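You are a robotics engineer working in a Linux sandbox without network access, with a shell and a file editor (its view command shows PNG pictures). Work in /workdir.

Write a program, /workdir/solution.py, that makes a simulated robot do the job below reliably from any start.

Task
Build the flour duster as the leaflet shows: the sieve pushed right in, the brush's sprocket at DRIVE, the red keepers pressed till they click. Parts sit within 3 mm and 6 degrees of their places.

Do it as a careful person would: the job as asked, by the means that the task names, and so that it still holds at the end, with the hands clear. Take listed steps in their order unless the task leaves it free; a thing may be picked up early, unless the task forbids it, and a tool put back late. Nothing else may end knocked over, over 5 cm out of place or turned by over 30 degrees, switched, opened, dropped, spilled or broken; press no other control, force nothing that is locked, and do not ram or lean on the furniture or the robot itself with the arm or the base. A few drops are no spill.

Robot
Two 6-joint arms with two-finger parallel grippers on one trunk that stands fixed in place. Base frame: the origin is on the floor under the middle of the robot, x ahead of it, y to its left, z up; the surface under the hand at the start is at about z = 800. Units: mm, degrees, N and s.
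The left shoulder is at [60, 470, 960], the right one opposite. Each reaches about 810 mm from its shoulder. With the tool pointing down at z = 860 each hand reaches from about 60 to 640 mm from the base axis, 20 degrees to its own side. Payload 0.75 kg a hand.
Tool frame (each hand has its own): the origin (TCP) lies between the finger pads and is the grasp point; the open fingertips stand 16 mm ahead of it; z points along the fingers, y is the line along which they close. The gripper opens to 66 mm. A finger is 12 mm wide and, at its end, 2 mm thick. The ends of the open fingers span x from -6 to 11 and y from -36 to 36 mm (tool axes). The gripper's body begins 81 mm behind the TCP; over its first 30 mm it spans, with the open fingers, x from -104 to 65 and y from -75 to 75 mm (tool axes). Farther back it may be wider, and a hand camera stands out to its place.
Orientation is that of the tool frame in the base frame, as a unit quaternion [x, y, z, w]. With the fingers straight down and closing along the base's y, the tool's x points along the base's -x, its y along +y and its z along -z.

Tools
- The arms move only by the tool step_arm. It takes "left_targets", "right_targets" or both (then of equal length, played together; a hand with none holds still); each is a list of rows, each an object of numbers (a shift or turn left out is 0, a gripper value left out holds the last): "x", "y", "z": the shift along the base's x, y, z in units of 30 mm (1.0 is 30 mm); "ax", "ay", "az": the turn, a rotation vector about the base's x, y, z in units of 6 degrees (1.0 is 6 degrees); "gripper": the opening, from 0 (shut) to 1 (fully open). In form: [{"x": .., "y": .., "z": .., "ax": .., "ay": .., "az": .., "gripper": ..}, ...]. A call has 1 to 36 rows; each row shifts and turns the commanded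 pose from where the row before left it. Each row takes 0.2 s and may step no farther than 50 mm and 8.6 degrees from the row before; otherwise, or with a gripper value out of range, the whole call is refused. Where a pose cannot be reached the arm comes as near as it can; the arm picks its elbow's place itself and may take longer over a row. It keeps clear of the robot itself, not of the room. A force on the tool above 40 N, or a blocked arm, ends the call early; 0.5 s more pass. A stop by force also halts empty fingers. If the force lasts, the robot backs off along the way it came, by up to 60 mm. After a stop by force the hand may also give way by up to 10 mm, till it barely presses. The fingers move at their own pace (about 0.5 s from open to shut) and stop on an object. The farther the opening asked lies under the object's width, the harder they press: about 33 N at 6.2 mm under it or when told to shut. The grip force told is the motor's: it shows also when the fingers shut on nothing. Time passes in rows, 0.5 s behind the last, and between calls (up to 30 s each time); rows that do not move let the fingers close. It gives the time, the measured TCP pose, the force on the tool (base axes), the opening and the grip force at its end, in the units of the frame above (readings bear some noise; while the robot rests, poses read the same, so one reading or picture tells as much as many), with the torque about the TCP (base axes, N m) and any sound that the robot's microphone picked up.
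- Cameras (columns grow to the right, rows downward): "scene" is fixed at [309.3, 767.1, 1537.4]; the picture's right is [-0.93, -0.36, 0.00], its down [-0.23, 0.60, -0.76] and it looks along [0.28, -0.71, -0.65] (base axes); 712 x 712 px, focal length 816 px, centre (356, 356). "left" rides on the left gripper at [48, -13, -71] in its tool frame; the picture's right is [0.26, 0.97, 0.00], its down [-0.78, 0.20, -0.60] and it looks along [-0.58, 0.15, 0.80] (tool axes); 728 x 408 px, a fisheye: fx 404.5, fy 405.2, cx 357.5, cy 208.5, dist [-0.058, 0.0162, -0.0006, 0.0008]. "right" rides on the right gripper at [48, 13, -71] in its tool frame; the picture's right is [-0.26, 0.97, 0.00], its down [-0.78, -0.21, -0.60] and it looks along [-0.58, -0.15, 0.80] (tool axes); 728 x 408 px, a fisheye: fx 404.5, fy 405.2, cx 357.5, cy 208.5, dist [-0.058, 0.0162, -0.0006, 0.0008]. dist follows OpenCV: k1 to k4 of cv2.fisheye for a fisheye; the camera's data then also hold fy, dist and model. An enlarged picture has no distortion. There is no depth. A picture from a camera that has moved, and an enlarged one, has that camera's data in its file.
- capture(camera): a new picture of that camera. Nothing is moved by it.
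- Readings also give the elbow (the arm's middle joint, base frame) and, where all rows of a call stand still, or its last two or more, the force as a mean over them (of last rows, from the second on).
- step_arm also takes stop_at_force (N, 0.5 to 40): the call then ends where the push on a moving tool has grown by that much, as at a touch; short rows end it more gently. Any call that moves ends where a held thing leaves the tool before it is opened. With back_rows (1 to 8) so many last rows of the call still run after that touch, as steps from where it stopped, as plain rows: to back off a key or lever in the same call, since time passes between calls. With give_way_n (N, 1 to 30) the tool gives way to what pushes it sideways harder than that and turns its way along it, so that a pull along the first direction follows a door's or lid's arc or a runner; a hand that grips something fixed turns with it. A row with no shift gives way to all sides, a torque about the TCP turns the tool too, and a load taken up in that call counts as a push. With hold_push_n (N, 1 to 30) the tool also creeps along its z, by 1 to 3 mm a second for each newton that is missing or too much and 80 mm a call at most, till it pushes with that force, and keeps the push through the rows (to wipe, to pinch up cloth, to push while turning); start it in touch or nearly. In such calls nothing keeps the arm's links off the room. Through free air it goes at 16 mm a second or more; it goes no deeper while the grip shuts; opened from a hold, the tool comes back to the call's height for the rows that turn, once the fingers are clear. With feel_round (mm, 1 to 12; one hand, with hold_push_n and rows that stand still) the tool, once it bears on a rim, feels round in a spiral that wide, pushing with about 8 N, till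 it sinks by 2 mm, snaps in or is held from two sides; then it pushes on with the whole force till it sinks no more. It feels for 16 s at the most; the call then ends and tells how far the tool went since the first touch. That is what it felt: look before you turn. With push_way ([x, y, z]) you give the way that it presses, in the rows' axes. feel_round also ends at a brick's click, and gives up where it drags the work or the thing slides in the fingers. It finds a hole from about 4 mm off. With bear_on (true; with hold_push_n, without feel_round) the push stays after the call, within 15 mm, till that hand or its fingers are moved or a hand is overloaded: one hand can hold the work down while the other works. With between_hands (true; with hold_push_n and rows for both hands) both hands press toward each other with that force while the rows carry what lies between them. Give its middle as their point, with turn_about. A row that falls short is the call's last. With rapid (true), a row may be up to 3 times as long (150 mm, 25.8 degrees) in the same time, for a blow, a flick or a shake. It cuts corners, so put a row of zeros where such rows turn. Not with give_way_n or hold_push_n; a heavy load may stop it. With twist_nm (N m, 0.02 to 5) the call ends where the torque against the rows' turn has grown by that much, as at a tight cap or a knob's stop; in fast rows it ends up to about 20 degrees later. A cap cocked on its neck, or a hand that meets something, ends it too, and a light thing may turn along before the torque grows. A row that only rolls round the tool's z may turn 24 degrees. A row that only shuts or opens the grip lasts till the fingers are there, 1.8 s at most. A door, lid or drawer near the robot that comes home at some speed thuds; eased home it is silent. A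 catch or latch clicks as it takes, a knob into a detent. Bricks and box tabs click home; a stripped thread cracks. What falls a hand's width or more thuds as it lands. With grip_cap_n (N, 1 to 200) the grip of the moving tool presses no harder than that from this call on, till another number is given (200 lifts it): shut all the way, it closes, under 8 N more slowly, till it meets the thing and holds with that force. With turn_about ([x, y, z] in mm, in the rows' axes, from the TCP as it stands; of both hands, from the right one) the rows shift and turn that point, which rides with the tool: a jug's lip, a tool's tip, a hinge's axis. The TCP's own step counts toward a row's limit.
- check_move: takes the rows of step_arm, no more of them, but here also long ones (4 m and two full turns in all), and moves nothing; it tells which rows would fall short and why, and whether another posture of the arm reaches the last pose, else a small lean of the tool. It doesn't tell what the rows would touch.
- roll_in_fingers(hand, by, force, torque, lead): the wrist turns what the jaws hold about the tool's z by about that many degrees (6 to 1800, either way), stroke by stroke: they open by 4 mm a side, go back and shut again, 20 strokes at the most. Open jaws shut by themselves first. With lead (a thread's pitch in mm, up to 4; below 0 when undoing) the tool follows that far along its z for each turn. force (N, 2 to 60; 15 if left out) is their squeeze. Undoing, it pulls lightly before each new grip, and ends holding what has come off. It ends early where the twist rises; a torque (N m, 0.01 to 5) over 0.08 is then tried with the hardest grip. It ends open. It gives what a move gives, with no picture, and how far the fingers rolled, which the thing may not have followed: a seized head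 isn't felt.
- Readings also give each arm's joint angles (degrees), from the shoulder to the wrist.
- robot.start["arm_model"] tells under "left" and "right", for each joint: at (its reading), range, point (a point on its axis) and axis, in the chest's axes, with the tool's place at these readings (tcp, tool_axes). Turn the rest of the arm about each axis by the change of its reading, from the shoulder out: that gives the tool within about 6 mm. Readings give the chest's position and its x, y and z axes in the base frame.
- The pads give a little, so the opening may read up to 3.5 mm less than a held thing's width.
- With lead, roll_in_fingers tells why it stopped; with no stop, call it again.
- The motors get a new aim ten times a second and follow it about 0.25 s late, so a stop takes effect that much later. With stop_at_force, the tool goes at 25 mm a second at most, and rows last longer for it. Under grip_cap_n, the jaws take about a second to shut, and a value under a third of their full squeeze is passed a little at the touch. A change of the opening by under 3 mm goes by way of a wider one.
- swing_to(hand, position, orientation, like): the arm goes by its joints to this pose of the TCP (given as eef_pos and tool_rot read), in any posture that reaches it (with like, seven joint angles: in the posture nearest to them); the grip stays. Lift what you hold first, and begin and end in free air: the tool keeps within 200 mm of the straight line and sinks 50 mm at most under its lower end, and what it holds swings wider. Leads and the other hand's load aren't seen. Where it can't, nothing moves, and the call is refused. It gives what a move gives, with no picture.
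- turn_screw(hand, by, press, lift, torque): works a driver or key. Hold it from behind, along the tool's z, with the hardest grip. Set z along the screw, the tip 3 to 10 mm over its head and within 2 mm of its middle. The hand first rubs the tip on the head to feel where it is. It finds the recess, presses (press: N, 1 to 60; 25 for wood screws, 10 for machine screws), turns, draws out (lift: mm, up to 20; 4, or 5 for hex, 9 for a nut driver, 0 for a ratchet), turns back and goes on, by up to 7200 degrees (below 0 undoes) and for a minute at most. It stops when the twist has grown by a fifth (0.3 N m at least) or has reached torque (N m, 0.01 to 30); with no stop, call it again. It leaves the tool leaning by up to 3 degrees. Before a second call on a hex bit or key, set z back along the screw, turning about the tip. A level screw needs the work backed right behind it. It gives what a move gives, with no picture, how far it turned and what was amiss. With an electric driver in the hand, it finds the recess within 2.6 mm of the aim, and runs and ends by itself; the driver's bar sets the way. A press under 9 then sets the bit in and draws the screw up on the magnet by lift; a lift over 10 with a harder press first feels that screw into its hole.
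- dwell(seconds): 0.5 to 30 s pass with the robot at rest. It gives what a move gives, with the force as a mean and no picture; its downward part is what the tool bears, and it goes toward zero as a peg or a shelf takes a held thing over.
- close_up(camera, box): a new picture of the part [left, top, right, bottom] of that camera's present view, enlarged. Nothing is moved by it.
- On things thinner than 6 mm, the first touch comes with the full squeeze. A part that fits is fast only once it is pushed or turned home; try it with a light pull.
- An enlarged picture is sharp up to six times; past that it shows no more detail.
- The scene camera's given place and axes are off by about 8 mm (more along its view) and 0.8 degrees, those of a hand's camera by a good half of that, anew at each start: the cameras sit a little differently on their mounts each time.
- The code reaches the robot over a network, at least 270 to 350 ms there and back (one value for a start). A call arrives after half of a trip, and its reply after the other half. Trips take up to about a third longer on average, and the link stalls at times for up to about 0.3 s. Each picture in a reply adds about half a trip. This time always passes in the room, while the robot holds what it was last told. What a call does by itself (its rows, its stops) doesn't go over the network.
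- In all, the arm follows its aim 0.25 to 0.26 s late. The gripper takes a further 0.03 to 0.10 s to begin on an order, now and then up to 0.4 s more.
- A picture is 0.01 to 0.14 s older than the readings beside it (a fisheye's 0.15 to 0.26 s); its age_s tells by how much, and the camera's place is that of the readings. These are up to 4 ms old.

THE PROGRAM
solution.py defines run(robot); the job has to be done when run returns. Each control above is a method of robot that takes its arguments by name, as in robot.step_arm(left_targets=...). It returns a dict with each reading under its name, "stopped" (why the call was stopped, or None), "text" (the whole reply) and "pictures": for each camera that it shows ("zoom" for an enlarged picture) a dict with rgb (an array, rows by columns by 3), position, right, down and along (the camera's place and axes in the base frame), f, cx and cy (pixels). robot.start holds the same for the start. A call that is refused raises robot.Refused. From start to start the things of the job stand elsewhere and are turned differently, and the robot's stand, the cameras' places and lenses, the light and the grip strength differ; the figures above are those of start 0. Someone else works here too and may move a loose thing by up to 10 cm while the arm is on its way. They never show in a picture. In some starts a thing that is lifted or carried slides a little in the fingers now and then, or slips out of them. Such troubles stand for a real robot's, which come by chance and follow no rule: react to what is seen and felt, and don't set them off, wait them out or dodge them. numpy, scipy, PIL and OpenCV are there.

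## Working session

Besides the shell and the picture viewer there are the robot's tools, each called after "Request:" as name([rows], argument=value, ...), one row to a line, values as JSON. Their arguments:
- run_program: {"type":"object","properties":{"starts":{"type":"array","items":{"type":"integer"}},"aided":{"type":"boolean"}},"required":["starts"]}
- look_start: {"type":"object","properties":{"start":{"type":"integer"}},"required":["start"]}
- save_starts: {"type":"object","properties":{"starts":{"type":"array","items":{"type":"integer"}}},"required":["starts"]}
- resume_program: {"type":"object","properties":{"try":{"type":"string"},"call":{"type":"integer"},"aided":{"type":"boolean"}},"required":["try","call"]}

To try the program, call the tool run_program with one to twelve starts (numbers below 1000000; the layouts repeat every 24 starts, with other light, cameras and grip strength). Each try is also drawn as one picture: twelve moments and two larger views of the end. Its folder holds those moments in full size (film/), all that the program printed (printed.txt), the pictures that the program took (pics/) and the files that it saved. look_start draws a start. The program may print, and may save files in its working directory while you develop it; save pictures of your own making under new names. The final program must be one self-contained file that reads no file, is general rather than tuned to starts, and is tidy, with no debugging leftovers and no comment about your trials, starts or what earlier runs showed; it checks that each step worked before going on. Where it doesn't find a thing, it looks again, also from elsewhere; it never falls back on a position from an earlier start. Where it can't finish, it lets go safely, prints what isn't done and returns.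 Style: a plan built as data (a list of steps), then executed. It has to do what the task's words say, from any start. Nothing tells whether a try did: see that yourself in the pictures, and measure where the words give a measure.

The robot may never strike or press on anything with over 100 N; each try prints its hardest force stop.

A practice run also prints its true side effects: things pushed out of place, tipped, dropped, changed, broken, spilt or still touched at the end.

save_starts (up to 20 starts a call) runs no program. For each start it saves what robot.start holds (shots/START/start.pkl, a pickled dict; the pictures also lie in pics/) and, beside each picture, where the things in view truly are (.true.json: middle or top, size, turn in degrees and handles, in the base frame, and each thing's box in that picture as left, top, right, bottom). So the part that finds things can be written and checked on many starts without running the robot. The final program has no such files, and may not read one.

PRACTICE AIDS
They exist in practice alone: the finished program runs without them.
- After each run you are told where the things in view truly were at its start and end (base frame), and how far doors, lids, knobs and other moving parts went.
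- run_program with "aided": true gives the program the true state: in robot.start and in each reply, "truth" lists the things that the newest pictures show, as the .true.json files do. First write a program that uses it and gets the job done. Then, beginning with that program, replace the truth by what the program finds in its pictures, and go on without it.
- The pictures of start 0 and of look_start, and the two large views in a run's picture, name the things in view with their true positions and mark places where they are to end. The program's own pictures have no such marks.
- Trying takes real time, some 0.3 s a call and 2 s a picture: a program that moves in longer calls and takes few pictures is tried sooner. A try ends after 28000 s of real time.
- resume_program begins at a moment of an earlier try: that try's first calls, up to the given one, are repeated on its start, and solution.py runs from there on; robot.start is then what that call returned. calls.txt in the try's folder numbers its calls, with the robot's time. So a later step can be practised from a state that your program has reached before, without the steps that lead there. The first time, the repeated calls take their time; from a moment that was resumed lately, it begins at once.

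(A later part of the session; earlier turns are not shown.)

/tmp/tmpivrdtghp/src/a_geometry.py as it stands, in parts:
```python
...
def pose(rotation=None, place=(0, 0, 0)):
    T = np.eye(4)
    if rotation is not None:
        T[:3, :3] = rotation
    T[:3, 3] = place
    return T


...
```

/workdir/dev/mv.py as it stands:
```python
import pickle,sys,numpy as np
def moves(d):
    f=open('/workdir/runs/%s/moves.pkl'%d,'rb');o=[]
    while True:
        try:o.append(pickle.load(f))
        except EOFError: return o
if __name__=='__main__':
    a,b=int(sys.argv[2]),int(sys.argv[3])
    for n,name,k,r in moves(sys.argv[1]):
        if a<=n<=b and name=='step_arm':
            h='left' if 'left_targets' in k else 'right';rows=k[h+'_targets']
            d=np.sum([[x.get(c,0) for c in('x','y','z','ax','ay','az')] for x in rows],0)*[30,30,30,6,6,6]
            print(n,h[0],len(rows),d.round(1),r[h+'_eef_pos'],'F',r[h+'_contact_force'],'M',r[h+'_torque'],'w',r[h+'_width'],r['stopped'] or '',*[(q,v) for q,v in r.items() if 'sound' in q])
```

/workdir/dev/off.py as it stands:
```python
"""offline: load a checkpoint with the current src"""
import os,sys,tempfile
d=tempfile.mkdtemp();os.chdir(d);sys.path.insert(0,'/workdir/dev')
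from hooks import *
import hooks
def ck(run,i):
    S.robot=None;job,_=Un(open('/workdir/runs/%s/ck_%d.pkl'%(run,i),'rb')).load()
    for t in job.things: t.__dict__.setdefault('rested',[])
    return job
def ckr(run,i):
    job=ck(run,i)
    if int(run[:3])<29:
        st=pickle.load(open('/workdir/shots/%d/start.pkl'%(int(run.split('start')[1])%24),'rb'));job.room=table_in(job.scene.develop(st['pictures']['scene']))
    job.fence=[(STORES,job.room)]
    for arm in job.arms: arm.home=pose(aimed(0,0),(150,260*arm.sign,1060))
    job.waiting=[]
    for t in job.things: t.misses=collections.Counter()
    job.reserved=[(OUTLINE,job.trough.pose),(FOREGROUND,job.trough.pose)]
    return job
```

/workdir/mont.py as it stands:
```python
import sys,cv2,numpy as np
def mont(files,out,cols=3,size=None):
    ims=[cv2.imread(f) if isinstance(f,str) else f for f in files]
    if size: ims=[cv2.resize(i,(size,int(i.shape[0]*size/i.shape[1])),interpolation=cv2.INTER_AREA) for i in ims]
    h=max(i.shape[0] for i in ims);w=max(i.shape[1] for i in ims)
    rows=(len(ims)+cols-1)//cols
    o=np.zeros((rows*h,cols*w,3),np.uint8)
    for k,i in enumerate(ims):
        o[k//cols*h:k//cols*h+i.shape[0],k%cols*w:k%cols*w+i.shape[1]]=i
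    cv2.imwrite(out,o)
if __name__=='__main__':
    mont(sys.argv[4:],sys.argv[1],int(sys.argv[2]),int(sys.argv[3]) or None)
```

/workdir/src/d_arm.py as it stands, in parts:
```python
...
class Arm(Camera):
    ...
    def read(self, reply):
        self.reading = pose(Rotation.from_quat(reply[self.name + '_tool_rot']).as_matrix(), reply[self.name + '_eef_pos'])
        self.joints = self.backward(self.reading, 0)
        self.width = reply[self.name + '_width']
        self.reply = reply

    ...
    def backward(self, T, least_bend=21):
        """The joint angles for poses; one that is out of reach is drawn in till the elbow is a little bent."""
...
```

```bash
cd /workdir && cat > dev/rows.py <<'EOF'
from off import *
from mv import moves as mvs
run,n=sys.argv[1],int(sys.argv[2]);job=ck(run,4);M={n:(name,k,r) for n,name,k,r in mvs(run)}
arm=job.left if 'left_targets' in M[n][1] else job.right
p=max(i for i in M if i<n and 'left_eef_pos' in M[i][2]);arm.read(M[p][2]);T=arm.reading.copy();print(T[:3,3],arm.joints,M[p][2][arm.name+'_joint angles'])
for i,row in enumerate(M[n][1][arm.name+'_targets']):
    d=np.array([row.get(c,0) for c in('x','y','z','ax','ay','az')]);T=pose(rot(d[3:]*6)@T[:3,:3],T[:3,3]+d[:3]*30)
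    if i%int(sys.argv[3])==0: print(' ',i+1,T[:3,3],arm.backward(T,0))
print(M[n][2][arm.name+'_eef_pos'],M[n][2][arm.name+'_joint angles'],[v for k,v in M[n][2].items() if 'reach' in k])
EOF
python dev/rows.py 031_start0 69 2; python dev/rows.py 031_start7 103 2; sed -n '/step 5/,/step 6/p' runs/031_start7/trace.txt | cut -c1-170 | head -32; python mont.py v/a.png 3 600 runs/031_start19/fits/115_inspect.jpg runs/031_start19/fits/118_inspect.jpg runs/031_start7/fits/226_hold*.jpg
```

```text
[627.6 356.6 956.1] [-11.6  33.   63.7   1.1  63.6  -1.4] [11.7, 33.1, 0.0, 63.6, -1.2, 63.7, 1.4]
  1 [627.1 355.7 985.5] [-11.7  31.4  61.2   1.   66.4  -1.3]
  3 [ 626.8  355.7 1001.2] [-11.7  31.2  58.4   0.9  69.3  -1.3]
  5 [634.6 358.8 990.2] [-10.6  34.4  54.7  -1.   71.4 -13.6]
  7 [641.3 361.1 992.9] [ -9.7  36.4  50.8  -2.8  73.6 -25.8]
  9 [647.8 363.6 994.8] [ -8.8  38.4  46.9  -4.6  75.6 -38.2]
  11 [654.2 366.4 995.7] [ -7.8  40.5  42.9  -6.4  77.6 -50.6]
  13 [660.5 369.4 995.7] [ -6.9  42.8  38.9  -8.2  79.6 -63.2]
  15 [666.5 372.7 995.6] [ -5.9  45.3  34.6  -9.9  81.6 -75.9]
  17 [671.2 376.3 994.5] [ -5.   47.3  31.2 -11.8  83.1 -88.5]
  19 [674.3 380.2 992.9] [  -4.    47.8   30.9  -13.6   82.7 -100.9]
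  21 [676.7 384.3 989.9] [  -3.    48.4   30.5  -15.5   82.6 -113.3]
  23 [679.6 388.5 986.1] [  -2.    49.2   30.2  -17.5   82.3 -125.5]
  25 [681.6 392.8 985. ] [  -1.    49.7   29.8  -19.4   82.2 -137.9]
  27 [680.4 395.  994.4] [  -0.6   49.    29.6  -20.4   82.7 -144.1]
  29 [682.  395.  977.8] [  -0.6   48.2   34.4  -20.6   78.9 -142.5]
  31 [684.1 395.  946.4] [  -0.5   49.6   37.5  -20.9   75.8 -141.3]
  33 [688.  394.9 910.2] [  -0.5   51.1   41.5  -21.5   70.7 -139.1]
  35 [691.9 394.8 874.1] [  -0.5   53.7   43.5  -22.2   66.5 -137.2]
[679.6, 385.1, 986.4] [3.2, 57.3, 0.0, 13.2, 14.7, 92.6, 122.4] ['row 23 (row 23: the arm is stretched; short by 4.0 mm and 7.0 degrees)']
[668.9 216.8 846.8] [-31.8  57.6  46.1  39.1  57.2 113.9] [31.8, 57.8, 0.0, 45.8, -39.0, 57.4, -114.0]
  1 [667.1 218.3 871.5] [-31.8  55.2  46.1  38.2  59.2 115.6]
  3 [663.3 221.2 921. ] [-31.8  51.3  44.   36.4  64.  119.4]
  5 [660.3 223.5 958. ] [-31.8  49.5  40.5  35.1  68.5 122.7]
  7 [658.8 224.6 973.3] [-31.8  49.5  37.4  34.4  71.5 124.7]
  9 [658.  225.3 979.3] [-31.8  50.4  34.2  33.9  74.2 126.5]
  11 [655.  240.8 992.6] [-30.4  48.5  34.7  32.1  76.1 122.7]
  13 [ 646.9  270.7 1014. ] [-27.5  45.3  35.   28.5  80.5 115.3]
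  15 [ 635.7  298.6 1029.7] [-24.7  42.6  35.4  25.2  85.1 107.6]
  17 [ 622.7  324.7 1044.3] [-21.9  40.1  35.8  21.9  89.6  99.4]
  19 [ 608.7  348.6 1057.3] [-19.   37.9  36.2  18.8  94.   90.8]
  21 [ 594.7  370.1 1068. ] [-16.2  35.9  36.6  15.7  98.   81.6]
  23 [ 581.5  389.2 1075.9] [-13.4  34.4  37.   12.5 101.6  72. ]
  25 [ 570.   406.1 1080.9] [-10.6  33.3  37.4   9.3 104.7  62. ]
  27 [ 560.9  421.1 1082.8] [ -7.8  32.6  37.7   5.9 107.2  51.6]
  29 [ 552.9  432.7 1081.3] [ -5.5  31.8  39.4   3.1 108.4  42.7]
  31 [ 544.6  441.7 1078.2] [ -3.6  30.4  42.2   0.8 108.6  35.6]
  33 [ 536.6  447.9 1076.9] [ -2.3  28.5  45.8  -0.9 107.8  30.2]
  35 [ 528.7  454.1 1075.6] [ -0.9  26.6  49.2  -2.7 107.   25. ]
[645.9, 294.2, 1039.2] [25.2, 53.8, 0.0, 12.7, -27.2, 95.6, -111.8] ['row 16 (row 16: the arm is stretched; short by 16.0 mm and 6.0 degrees)']
[88 209s] == step 5 push the sieve in
[91 219s] spot sieve left 1.72 (738.5 259.2 16.7 y20.0 t0.6) err [-3.5 -1.7 -0.3] y-0 tilt 0 0.6s
[91 219s] move_aside 0.3s
[91 219s] take sieve left w3 pad [-72.   -8.8  12. ] tilt 37 q [-30.  56.  50.  35.  53. 114.]
[93 228s] refine sieve edges 0.60 rating 1.00 (737.9 256.5 16.7 y20.6 t2.6) moved 2.7 3.2 err [-4.1 -4.8 -0.3] y1 tilt 0
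[97 234s]   reach 3 [-0.1 -1.   0.2] (2,)
[98 235s]   push lag [ 0.1  0.  -4. ] F [-12.0, 6.2, 2.3] w 17.2
[100 238s]   reach 2 [-2.8  0.4 -0.2] (1.3, 2)
[101 239s]   took w 2.7
[102 241s] set_down sieve (404.9 420.0 -0.5 y-90.0 t0.0) q [ 24.  24. 116. -39.  63. -40.]
[103 245s] OUT OF REACH row 16 (row 16: the arm is stretched; short by 16.0 mm and 6.0 degrees)
[103 245s] PRINT push the sieve in: the left arm did not get there: row 16 (row 16: the arm is stretched; short by 16.0 mm and 6.0 degrees)
[107 250s] spot trough right 1.58 (376.1 26.3 0.3 y-143.6 t0.3) err [-3.8 -1.9  0.3] y0 tilt 0 1.4s
[107 250s] move_aside 0.2s
[107 250s] set_down sieve (404.9 455.0 -0.5 y-90.0 t0.0) q [ 29.  26. 113. -36.  67. -39.]
[110 271s] STOPPED stopped in row 35 (left hand): the held thing left the tool; the commanded pose is now the measured one
[110 271s] PRINT push the sieve in: the left arm did not get there: stopped in row 35 (left hand): the held thing left the tool; the commanded pose is now the measured on
[115 280s] spot trough right 1.58 (376.2 26.2 0.2 y-143.6 t0.4) err [-3.7 -2.1  0.2] y0 tilt 0 1.4s
[120 288s] spot sieve left 1.99 (410.2 494.6 2.2 y-91.0 t0.6) err [-2.8 -5.3  2.2] y-0 tilt 0 0.9s
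[122 293s] spot sieve left 2.05 (410.0 499.0 -0.9 y-91.0 t0.4) err [-3.  -1.  -0.9] y-0 tilt 0 0.7s
[122 293s] take sieve left w32 pad [  0. -38.   9.] tilt 0 q [  5.  11. 128.  -0.  41.   6.]
[124 297s] refine sieve edges 0.59 rating 1.94 (411.4 498.7 -0.6 y-90.9 t0.4) moved 1.4 0.4 err [-1.7 -1.3 -0.6] y0 tilt 0
[126 301s]   reach 1 [-0.4 -0.7 -0.6] (2,)
[127 303s]   push lag [ 1.5 -0.8  1.6] F [0.6, 0.6, 4.1] w 47.5
[129 305s]   reach 2 [1.2 1.1 0.3] (1.3, 2)
[130 306s]   took w 31.5
[131 308s] insert sieve q [-55.  34.  82.  -0.  65.  -1.]
[134 317s] trough by right 0.46 moved [-0.1 -0.5  1.3 -0.1  0.1 -0.1] (376.0 26.3 1.2 y-143.7 t0.1) err [-4.  -1.7  1.2] y0 tilt 0
[134 317s] hold sieve True 0.51 w31.5 moved [ 1.1 -0.6 -1.7 -0.1  0.9 -0.5] err [-3.1 -3.4  2.3] y0 tilt 1
[134 317s]   ray [-0.75, -0.46, -0.47]
[134 317s]   fused err [-3.1 -3.4  2.3] y0 tilt 1 trough err [-4.  -1.7  1.2] y0 tilt 0
[136 323s]   home_in True 2 [-1.1 -0.6 -0.5] [-0.1 -0.1 -0.1]
```

View /workdir/v/a.png

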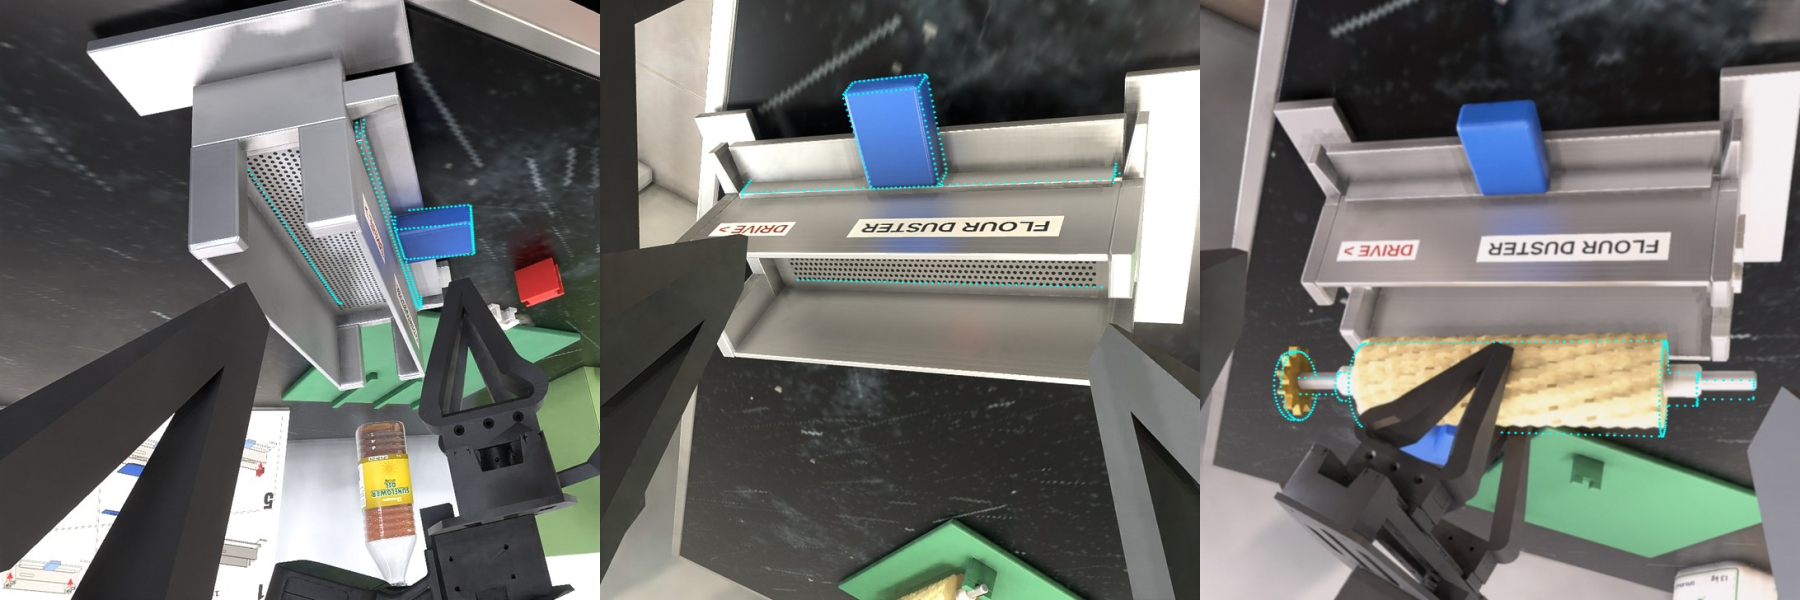

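```bash
cd /workdir; wc -l src/*; cat src/head.txt; cat src/g_main.py
```

```text
   210 src/a_geometry.py
   128 src/b_models.py
   330 src/c_vision.py
   241 src/d_arm.py
   347 src/e_world.py
   691 src/f_skills.py
    50 src/g_main.py
     6 src/head.txt
  2003 total
"""Builds the flour duster: sieve, bearings, brush, keepers and lid go into the trough, in this order.

The parts are found by laying models of their shapes on the pictures. The arms and cameras are first measured
against the trough, which is then slid to where both hands reach it. Each part is looked at in the fingers, lined up,
put in and looked at again. The plan is the list PLAN at the end of this file.
"""
from f_skills import *
# ---------------------------------------------------------------- the plan

SIEVE_IN = Fitting(SIEVE, shift(0, -23.7, 29.5), -Y, (0, -92, 10), (0, -75, 6), [(0, -71, -1.5), (0, -42, -1.5)],
                   (0, 3, -0.5), (1.3, 4, 1.3), 10, 1)
BEARINGS_IN = [Fitting(BEARING, shift(x, 0, 42.3), Z, (-x / 4, 0, 100), Z * 50, [Z * 32], Z * -4, (0.4, 0.4, 4), 6, 0)
               for x in (-94, 94)]
BRUSH_IN = Fitting(BRUSH, shift(0, 0, 56.3), Z, Z * 62, Z * 35.5, [], Z * 32, (0.7, 2, 3.5), 4, 2)
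KEEPERS_IN = [Fitting(KEEPER, shift(x, 0, 60.5), Z, (-x / 4, 0, 82), Z * 32, [Z * 14], Z * -5, (0.4, 0.4, 4), 6, 0)
              for x in (-94, 94)]
LID_ON = Fitting(LID, shift(0, 0, 80), Z, Z * 38, Z * 20, [Z * 9], Z * 0, (0.7, 0.6, 5), 12, 2)
FITTINGS = [SIEVE_IN, *BEARINGS_IN, BRUSH_IN, *KEEPERS_IN, LID_ON]

PLAN = [
    ('align the left camera', lambda job: job.align_camera(job.left)),
    ('align the right camera', lambda job: job.align_camera(job.right)),
    ('measure the arms', lambda job: job.measure_arms()),
    ('find the parts', lambda job: job.find_parts()),
    ('bring the trough within reach', lambda job: job.bring_trough()),
    ('push the sieve in', lambda job: job.fit(SIEVE_IN)),
    ('seat the bearing opposite DRIVE', lambda job: job.fit(BEARINGS_IN[0])),
    ('seat the bearing at DRIVE', lambda job: job.fit(BEARINGS_IN[1])),
    ('lay the brush in', lambda job: job.fit(BRUSH_IN)),
    ('click in the keeper opposite DRIVE', lambda job: job.fit(KEEPERS_IN[0])),
    ('click in the keeper at DRIVE', lambda job: job.fit(KEEPERS_IN[1])),
    ('check that the sieve is still right in', lambda job: job.fit(SIEVE_IN)),
    ('put the lid on', lambda job: job.secure(KEEPERS_IN, LID_ON)),
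    ('take the hands away', lambda job: job.stand_clear()),
]


def carry_out(job, name, step, tries=8):
    for _ in range(tries):
        try:
            step(job)
            return True
        except TROUBLES as trouble:
            print('%s: %s' % (name, trouble))
            job.recover()
    return False


def run(robot):
    job = Builder(robot, FITTINGS)
    for done, (name, step) in enumerate(PLAN):
        if not carry_out(job, name, step):
            job.give_up()
            print('Not done: ' + ', '.join(name for name, _ in PLAN[done:]))
            return
    print('The flour duster is built.')
```

```bash
cd /workdir; cat src/f_skills.py | head -330
```

```text
from e_world import *
# ---------------------------------------------------------------- handling the parts

# seat: the part's pose in the trough. out: the way back out of it, in the trough's axes. The part is measured at
# hover, lined up at ready, has entered after the places of inside and is pushed on to home: these are offsets from
# the seat; what is laid in is not pushed. slack: how well it must be lined up. spare: how much the fingers
# open to let go. watched: from how many sides the other hand's camera looks on; with none, the hand's own does.
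Fitting = collections.namedtuple('Fitting', 'part seat out hover ready inside home slack spare watched')
Sighting = collections.namedtuple('Sighting', 'pose ray')
Move = collections.namedtuple('Move', 'arm grip goal')

WORK = (385.0, 50.0, -146.0)
BEFORE = 38
OUTLINE = Solid([box(-120, 120, -60, 60, 0, 88)], step=10)
FOREGROUND = Solid([box(-90, 90, -165, 0, 0, 88)], step=10)


def fused(sightings):
    """The pose that agrees best with sightings from several sides, each trusted little along its ray."""
    base = sightings[0].pose
    weights = [np.eye(3) - 0.97 * np.outer(ray, ray) for _, ray in sightings]
    place = np.linalg.solve(sum(weights), sum(weight @ T[:3, 3] for weight, (T, _) in zip(weights, sightings)))
    return pose(rot(np.mean([rotvec(T @ inverse(base)) for T, _ in sightings], 0)) @ base[:3, :3], place)


class Builder(World):
    def __init__(self, robot, fittings):
        super().__init__(robot)
        self.fittings, self.work, self.reserved = fittings, flat(*WORK[:2], TABLE, WORK[2]), []
        self.trough_doubted, self.waiting = False, []

    # ---- choosing grips and places

    def holder(self, thing):
        return next((arm for arm in self.arms if arm.load is thing), None)

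    def assembly(self, fitting):
        """The trough and all that is in it by the time of a fitting, in the trough's frame."""
        earlier = itertools.takewhile(lambda other: other is not fitting, self.fittings)
        return [(TROUGH.solid, np.eye(4))] + [(other.part.solid, other.seat) for other in earlier]

    def enters(self, fitting, twin, grip, margin=0.5):
        """Whether the hand has room to put a part in with this grip, and to let go."""
        end = shift(z=max(fitting.home[2], 0)) @ fitting.seat @ twin @ grip.pose
        return clearance(hand_at(end, grip.width + 2.5), self.assembly(fitting), 0.5) >= margin

    def has_room(self, thing, T, grip, margin):
        """Whether the open hand has room round a thing that lies at T."""
        hand, itself = hand_at(T @ grip.pose, grip.opening), [] if self.holder(thing) else [(thing.part.solid, T)]
        return (corners_of(hand)[:, 2].min() > TABLE + 0.5
                and clearance(hand, itself + [(BOARD, S) for S in self.boards], 0.5) >= 0.5
                and clearance([(SLIM_PALM, T @ grip.pose @ shift(z=z)) for z in (0, -BEFORE)], self.fence) >= max(2 * margin, 1)
                and clearance(hand, [other.solid for other in self.loose(thing)], margin) >= margin)

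    def moves(self, thing, goals, costs, margin, grips=None):
        """Moves that take a thing to one of these poses, the easiest first."""
        holder, ranked, grips = self.holder(thing), [], grips or thing.part.grips
        if holder:
            grips = [Grip(inverse(holder.hold), holder.width + 1.5, min(holder.width + 10, WIDE), 0)]
        poses = np.array([grip.pose for grip in grips])
        for arm in [holder] if holder else self.arms:
            taking = np.zeros(1) if holder else arm.strain(thing.pose @ poses) + [thing.cost(grip) for grip in grips]
            usable = (index for index in np.argsort(taking) if taking[index] < np.inf
                      and (holder or self.has_room(thing, thing.pose, grips[index], margin)))
            for index in itertools.islice(usable, 60):
                total = taking[index] + arm.strain(goals @ poses[index]) + costs
                ranked += [(total[row], Move(arm, grips[index], row)) for row in np.argsort(total)[:200] if total[row] < np.inf]
        return [move for _, move in sorted(ranked, key=first)]

    def askew(self, thing):
        """Grips that meet a small part at an angle; it turns between the pads."""
        turned = []
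        for angle, grip in itertools.product((-36, -24, -12, 12, 24, 36), thing.part.grips * (thing.part in SMALL)):
            pads, R = apply(grip.pose, PAD), rot(thing.pose[2, :3] * angle)
            turned.append(Grip(pose(R, pads - R @ pads) @ grip.pose, grip.width, grip.opening + abs(angle) / 4,
                               grip.cost + (angle / 18) ** 2))
        return turned

    def within_reach(self, thing):
        return bool(self.moves(thing, thing.pose[None], np.zeros(1), 5))

    def move_in(self, thing, fitting):
        """A move that fits the thing straight away, if there is one. Its goal is the twin to be used."""
        twins = thing.part.twins
        seats = np.array([shift(z=8) @ self.trough.pose @ shift(*fitting.ready) @ fitting.seat @ twin for twin in twins])
        return next((move._replace(goal=twins[move.goal]) for move in self.moves(thing, seats, np.zeros(len(seats)), 2)
                     if self.enters(fitting, twins[move.goal], move.grip)), None)

    def onward(self, part, places, fitting):
        """How much trouble it will be to fit a part from each of these poses."""
        trouble = np.full(len(places), np.inf)
        upright = np.array([grip.pose for grip in part.grips if grip.pose[2, 2] < -0.6 and grip.cost < 5][::3])
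        final = [(grip, twin) for grip in part.grips if grip.pose[2, 2] < -0.6 for twin in part.twins]
        for arm in self.arms:
            strains = arm.strain(np.array([self.work @ fitting.seat @ twin @ grip.pose for grip, twin in final]))
            ranked = sorted(zip(strains + [grip.cost for grip, _ in final], final), key=first)
            good = list(itertools.islice(((cost, grip.pose) for cost, (grip, twin) in ranked
                                          if cost < np.inf and self.enters(fitting, twin, grip)), 5))
            if good:
                far = np.linalg.norm(places[:, :2, 3] - arm.shoulder[:2], axis=1) / 100
                direct = (arm.strain(places[:, None] @ np.array([T for _, T in good])) + [cost for cost, _ in good]).min(1)
                trouble = np.min([trouble, direct, 16 + far + arm.strain(places[:, None] @ upright).min(1), 45 + 3 * far], 0)
        return trouble

    def barred_to(self, thing):
        """Where a thing is not to lie. The room before the trough's front is kept for the sieve, till that is in."""
        kept = any(other.part is SIEVE and other.seat is None and other is not thing for other in self.things)
        return [entry for entry in self.reserved if kept or entry[0] is not FOREGROUND]

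    def move_aside(self, thing, fitting):
        """A move that sets the thing down out of the way, where it is easier to fit from, if there is one.
        With no fitting it is set down just as it is held."""
        part, solid, holder = thing.part, thing.part.solid, self.holder(thing)
        rests = part.rests if thing.pose[2, 2] < 0.6 else part.rests[:1]
        rotations = turns(rests, 15) if fitting else turns([thing.pose[:3, :3]], 30)
        lying = np.array([pose(R, (*-(R @ solid.middle)[:2], -(solid.corners @ R[2]).min())) for R in rotations])
        spots = np.array([shift(x, y, TABLE) for x in range(265, 640, 35) for y in range(-420, 520, 35)])
        places = (spots[:, None] @ lying).reshape(-1, 4, 4)
        filling = np.array(list(itertools.product(*(np.linspace(low, high, int((high - low) / 25) + 2)
                                                    for low, high in zip(solid.low, solid.high)))))
        covered = filling @ places[:, :3, :3].swapaxes(1, 2) + places[:, None, :3, 3]
        free = self.free_at(covered, self.obstacles(thing) + self.barred_to(thing) + self.fence).min(1)
        places, free = places[free > 18], free[free > 18]
        costs = np.linalg.norm(places[:, :3, 3] - thing.pose[:3, 3], axis=1) / 150 + np.maximum(30 - free, 0) / 2
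        costs += 3 * (np.abs(places[:, 2, 1]) > 0.9)
        for earlier in thing.rested:
            alike = np.abs(places[:, :3, :3] - earlier[:3, :3]).max((1, 2)) < 0.5
            costs += 8 * alike * (np.linalg.norm(places[:, :3, 3] - earlier[:3, 3], axis=1) < 60)
        if fitting:
            costs += self.onward(part, places, fitting)
        if holder:
            raised = np.minimum(sunk(places @ inverse(holder.hold)), 8)
            places[:, 2, 3], costs = places[:, 2, 3] + raised, costs + 3 * raised
        for margin, grips in ((5, None), (5, self.askew(thing)), (0.5, part.grips + self.askew(thing))):
            for move in self.moves(thing, places, costs, margin, grips):
                if self.has_room(thing, places[move.goal], move.grip, 8):
                    return move._replace(goal=places[move.goal])
        return self.move_aside(thing, None) if fitting and holder else None

    def blockers(self, thing):
        """The hand at the grip that the fewest things keep it from, and those things."""
        others, ranked = [other for other in self.loose(thing) if other.seat is None], []
        for arm, grip, _ in self.moves(thing, thing.pose[None], np.zeros(1), -np.inf, thing.part.grips + self.askew(thing)):
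            hand = hand_at(thing.pose @ grip.pose, grip.opening)
            near = [other for other in others if clearance(hand, [other.solid], 6) < 6]
            if near and not any(other in self.waiting for other in near):
                ranked.append((len(near) + len(ranked) / 50, hand, near))
        if not ranked:
            raise Setback('no hand can take the %s' % thing.name)
        return min(ranked, key=first)[1:]

    # ---- taking and setting down

    def take(self, thing, arm, grip):
        """Has a last look at a thing from just before the fingers, and grips it."""
        self.travel(arm, thing.pose @ grip.pose @ shift(z=-BEFORE), grip.opening)
        part = thing.part
        picture = self.picture(arm, around(thing.middle, part.solid.radius + 10), thing)
        T, edges = free_fit(part.solid, picture, thing.pose, (2.5, 3, 4, 4) if part.solid.radius < 50 else (3, 3, 1.5, 1.5), 3)
        if rating(part, picture, T, edges) < 1.1 and edges < 0.45 or gap(part.tidy(T) @ grip.pose, thing.pose @ grip.pose)[0] > 9:
            raise Setback('the %s is not where it was' % thing.name)
        self.put(thing, part.tidy(T))
        self.close_on(thing, arm, grip)

    def close_on(self, thing, arm, grip):
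        """Goes in with the open fingers, unless they land on something, and shuts them."""
        target = thing.pose @ grip.pose
        before = target @ shift(z=-20)
        for _ in range(3):
            if grip.opening - grip.width < 8:
                arm.home_in(before, target[:3, 2], target[:3, :3], (3, 0.7, 6))
            else:
                arm.go(before)
                arm.reach(before, 2)
            arm.go(target, pace=7, pressing=True)
            _, aside, short = arm.miss(target) @ target[:3, :3]
            if short < 9 and abs(aside) < (grip.opening - grip.width) / 2 + 2:
                break
        else:
            thing.misses[grip.width] += 1
            arm.go(before @ shift(z=-15))
            raise Setback('the fingers do not get round the %s' % thing.name)
        arm.push = np.zeros(6)
        arm.reach(target @ shift(z=0.5), 1.3, 2)
        miss = inverse(arm.tcp) @ target
        miss[1, 3] = 0
        arm.jaws(0)
        axes = np.vstack([grip.pose[:3, :3], -grip.pose[:3, :3]])
        square = axes[axes[:, 1].argmax()] if thing.part in SMALL else Y
        if not -4.5 < arm.width - grip.width < 2.5 + angle_between(square, Y) / 2.5:
            thing.misses[grip.width] += 1
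            self.release(arm, grip.opening)
            raise Setback('the fingers missed the %s' % thing.name)
        turned = pose(rot(np.degrees(np.cross(square, Y)) * (arm.width < grip.width + 0.5)))
        arm.hold = miss @ shift(*PAD) @ turned @ shift(*-PAD) @ inverse(grip.pose)
        arm.load, arm.gripped, arm.setbacks = thing, arm.width, 0

    def lift(self, arm):
        arm.go(shift(z=22) @ arm.tcp)

    def release(self, arm, opening, back=35):
        """Opens the fingers and draws them back."""
        if arm.load:
            self.put(arm.load, arm.tcp @ arm.hold)
        arm.load = None
        arm.jaws(opening)
        arm.go(arm.tcp @ shift(z=-back))

    def measure_hold(self, arm, picture=None, doubt=(1.5, 0.6, 1.5, 1.5, 4, 1.5)):
        """Measures how the thing lies in the fingers: it may have slid, or swung round the line between the pads.
        Gives whether it could be made out."""
        thing, pads = arm.load, arm.tcp @ shift(*PAD)
        if arm.emptied:
            raise Setback('the %s has slipped out of the fingers' % thing.name)
        thing.pose = arm.tcp @ arm.hold
        picture = picture or self.picture(arm, around(thing.middle, thing.part.solid.radius + 15), thing)
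        T, edges = close_fit(thing.part.solid, picture, thing.pose, doubt, pads)
        for angles in ((-15, 0, 15), (-60, -45, -30, 30, 45, 60)):
            other, match = best_of(fit(thing.part.solid, picture, pads @ turn(Y, angle) @ inverse(pads) @ thing.pose,
                                       np.maximum(doubt, (5, 1, 5, 3, 7, 3)), pads, 48) for angle in angles)
            if match > edges + 0.05 + 0.002 * gap(T, other)[1]:
                T, edges = other, match
            if edges > 0.38:
                break
        if edges > 0.25:
            thing.pose = thing.part.tidy(T)
            arm.hold = inverse(arm.tcp) @ thing.pose
        return edges > 0.25

    def set_down(self, arm, place):
        thing = arm.load
        self.travel(arm, shift(z=18) @ place @ inverse(arm.hold))
        if arm.setbacks < 4:
            self.measure_hold(arm)
        target = place @ inverse(arm.hold)
        if sunk(target) > 4 or arm.strain(shift(z=sunk(target)) @ target) == np.inf:
            raise Setback('the %s has shifted in the fingers' % thing.name)
        target = shift(z=sunk(target)) @ target
        arm.reach(shift(z=10) @ target, 3)
        arm.go(shift(z=-0.5) @ target, pace=4, pressing=True)
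        if arm.miss(target)[2] < -2.5:
            arm.go(shift(z=arm.miss(target)[2]) @ arm.tcp, pace=4, pressing=True)
        arm.relax()
        thing.rested.append(place)
        self.release(arm, arm.width + 12)

    def put_aside(self, thing, fitting):
        move = self.move_aside(thing, fitting)
        if move is None and not self.holder(thing):
            self.free_up(thing)
            self.examine(thing)
            move = self.move_aside(thing, fitting)
        if move and not move.arm.load:
            self.take(thing, move.arm, move.grip)
            self.lift(move.arm)
            if gap(move.arm.hold, inverse(move.grip.pose))[1] > 8:
                thing.pose = move.arm.tcp @ move.arm.hold
                move = self.move_aside(thing, fitting)
        if move is None:
            raise Setback('there is no way to put the %s aside' % thing.name)
        self.set_down(move.arm, move.goal)

    def fitting_of(self, thing):
        return next(fitting for fitting in self.fittings if fitting.part is thing.part)

    def free_up(self, thing):
        """Clears away what keeps the hands from a thing."""
        hand, blockers = self.blockers(thing)
        reserved, waiting = self.reserved, self.waiting
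        self.reserved, self.waiting = reserved + hand, waiting + [thing]
        try:
            for other in sorted(blockers, key=lambda other: other is not self.trough):
                self.examine(other)
                if other is self.trough:
                    self.slide_trough(self.haul_path(self.stands_clear_of(hand + [thing.solid])))
                else:
                    self.put_aside(other, self.fitting_of(other))
        finally:
            self.reserved, self.waiting = reserved, waiting

    # ---- bringing the trough within reach

    def haul_path(self, goals):
        """Trough poses from where it stands to one of these (x, y, heading), clear of the boards and of most parts."""
        start = np.array([*self.trough.pose[:2, 3], heading(self.trough.pose[:, 0])])
        obstacles = [(apply(T, solid.skin[::len(solid.skin) // 70 + 1])[:, :2], solid is BOARD)
                     for solid, T in self.obstacles(self.trough) if all(T is not thing.pose or thing.seat is None for thing in self.things)]
        chance, best = np.random.default_rng(0), (np.inf,)
        for trial in range(500):
            goal = np.array(goals[trial % len(goals)], float)
            goal[2] = start[2] + wrap(goal[2] - start[2])
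            via = start + (goal - start) * np.r_[[chance.uniform(0.3, 1)] * 2, chance.uniform(0, 1)]
            via += chance.normal(size=3) * (15, 30, 25) * chance.uniform(0, 1) * min(norm(goal - start) / 150, 1)
            length = sum(np.hypot(norm(leg[:2]), 2.2 * leg[2]) for leg in (via - start, goal - via))
            legs = [np.linspace(a, b, int(np.hypot(norm((b - a)[:2]), 2.2 * (b - a)[2]) / 12) + 2)[1:] for a, b in ((start, via), (via, goal))]
            path = np.vstack(legs)
            c, s = np.cos(np.radians(path[:, 2:])), np.sin(np.radians(path[:, 2:]))
            reach = 120 * np.abs(c[:, 0]) + 60 * np.abs(s[:, 0])
            cost = length / 100 + norm(goal[:2] - goals[0][:2]) / 12
            cost += np.maximum(reach - 10 - self.inset(path), 0).max() + np.maximum(self.inset(path) + reach - 540, 0).mean()
            for points, board in obstacles:
                dx, dy = points[:, 0] - path[:, :1], points[:, 1] - path[:, 1:2]
                apart = np.maximum(np.abs(dx * c + dy * s) - 120, np.abs(dy * c - dx * s) - 60).min(1)
                cost += (np.maximum(16 - apart, 0) ** 2).sum() / 100 if board else 2.0 * (apart.min() < 14)
            best = min(best, (cost, trial, path))
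        return [flat(x, y, TABLE, yaw) for x, y, yaw in best[2]]

    def stroke(self, path):
        """The grip that takes the trough farthest along a path, as a move whose goal is that much of the path."""
        poses, ranked = np.array([self.trough.pose] + path), []
        for arm in self.arms:
            strains = arm.strain(poses[:, None] @ np.array([grip.pose for grip in TROUGH.grips]))
            for grip, strain in zip(TROUGH.grips, strains.T):
                steps = int(np.cumprod(strain < np.inf).sum()) - 1
                steps = min(steps, 7 if grip.cost > 2 else 14 if grip.cost else steps)
                if steps > 0:
                    ranked.append((strain[0] + strain[:steps + 1].mean() + 2 * self.trough.cost(grip) - 0.7 * steps,
                                   Move(arm, grip, path[:steps])))
        for _, move in sorted(ranked, key=first):
            if self.has_room(self.trough, self.trough.pose, move.grip, 1):
                return move
        raise Setback('no hand can take the trough')

    def slide_trough(self, path):
        """Slides the trough along a path as far as one grip takes it."""
        arm, grip, stretch = self.stroke(path)
        self.take(self.trough, arm, grip)
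        try:
            arm.follow([T @ grip.pose for T in stretch], pressing=True)
            for _ in range(2):
```

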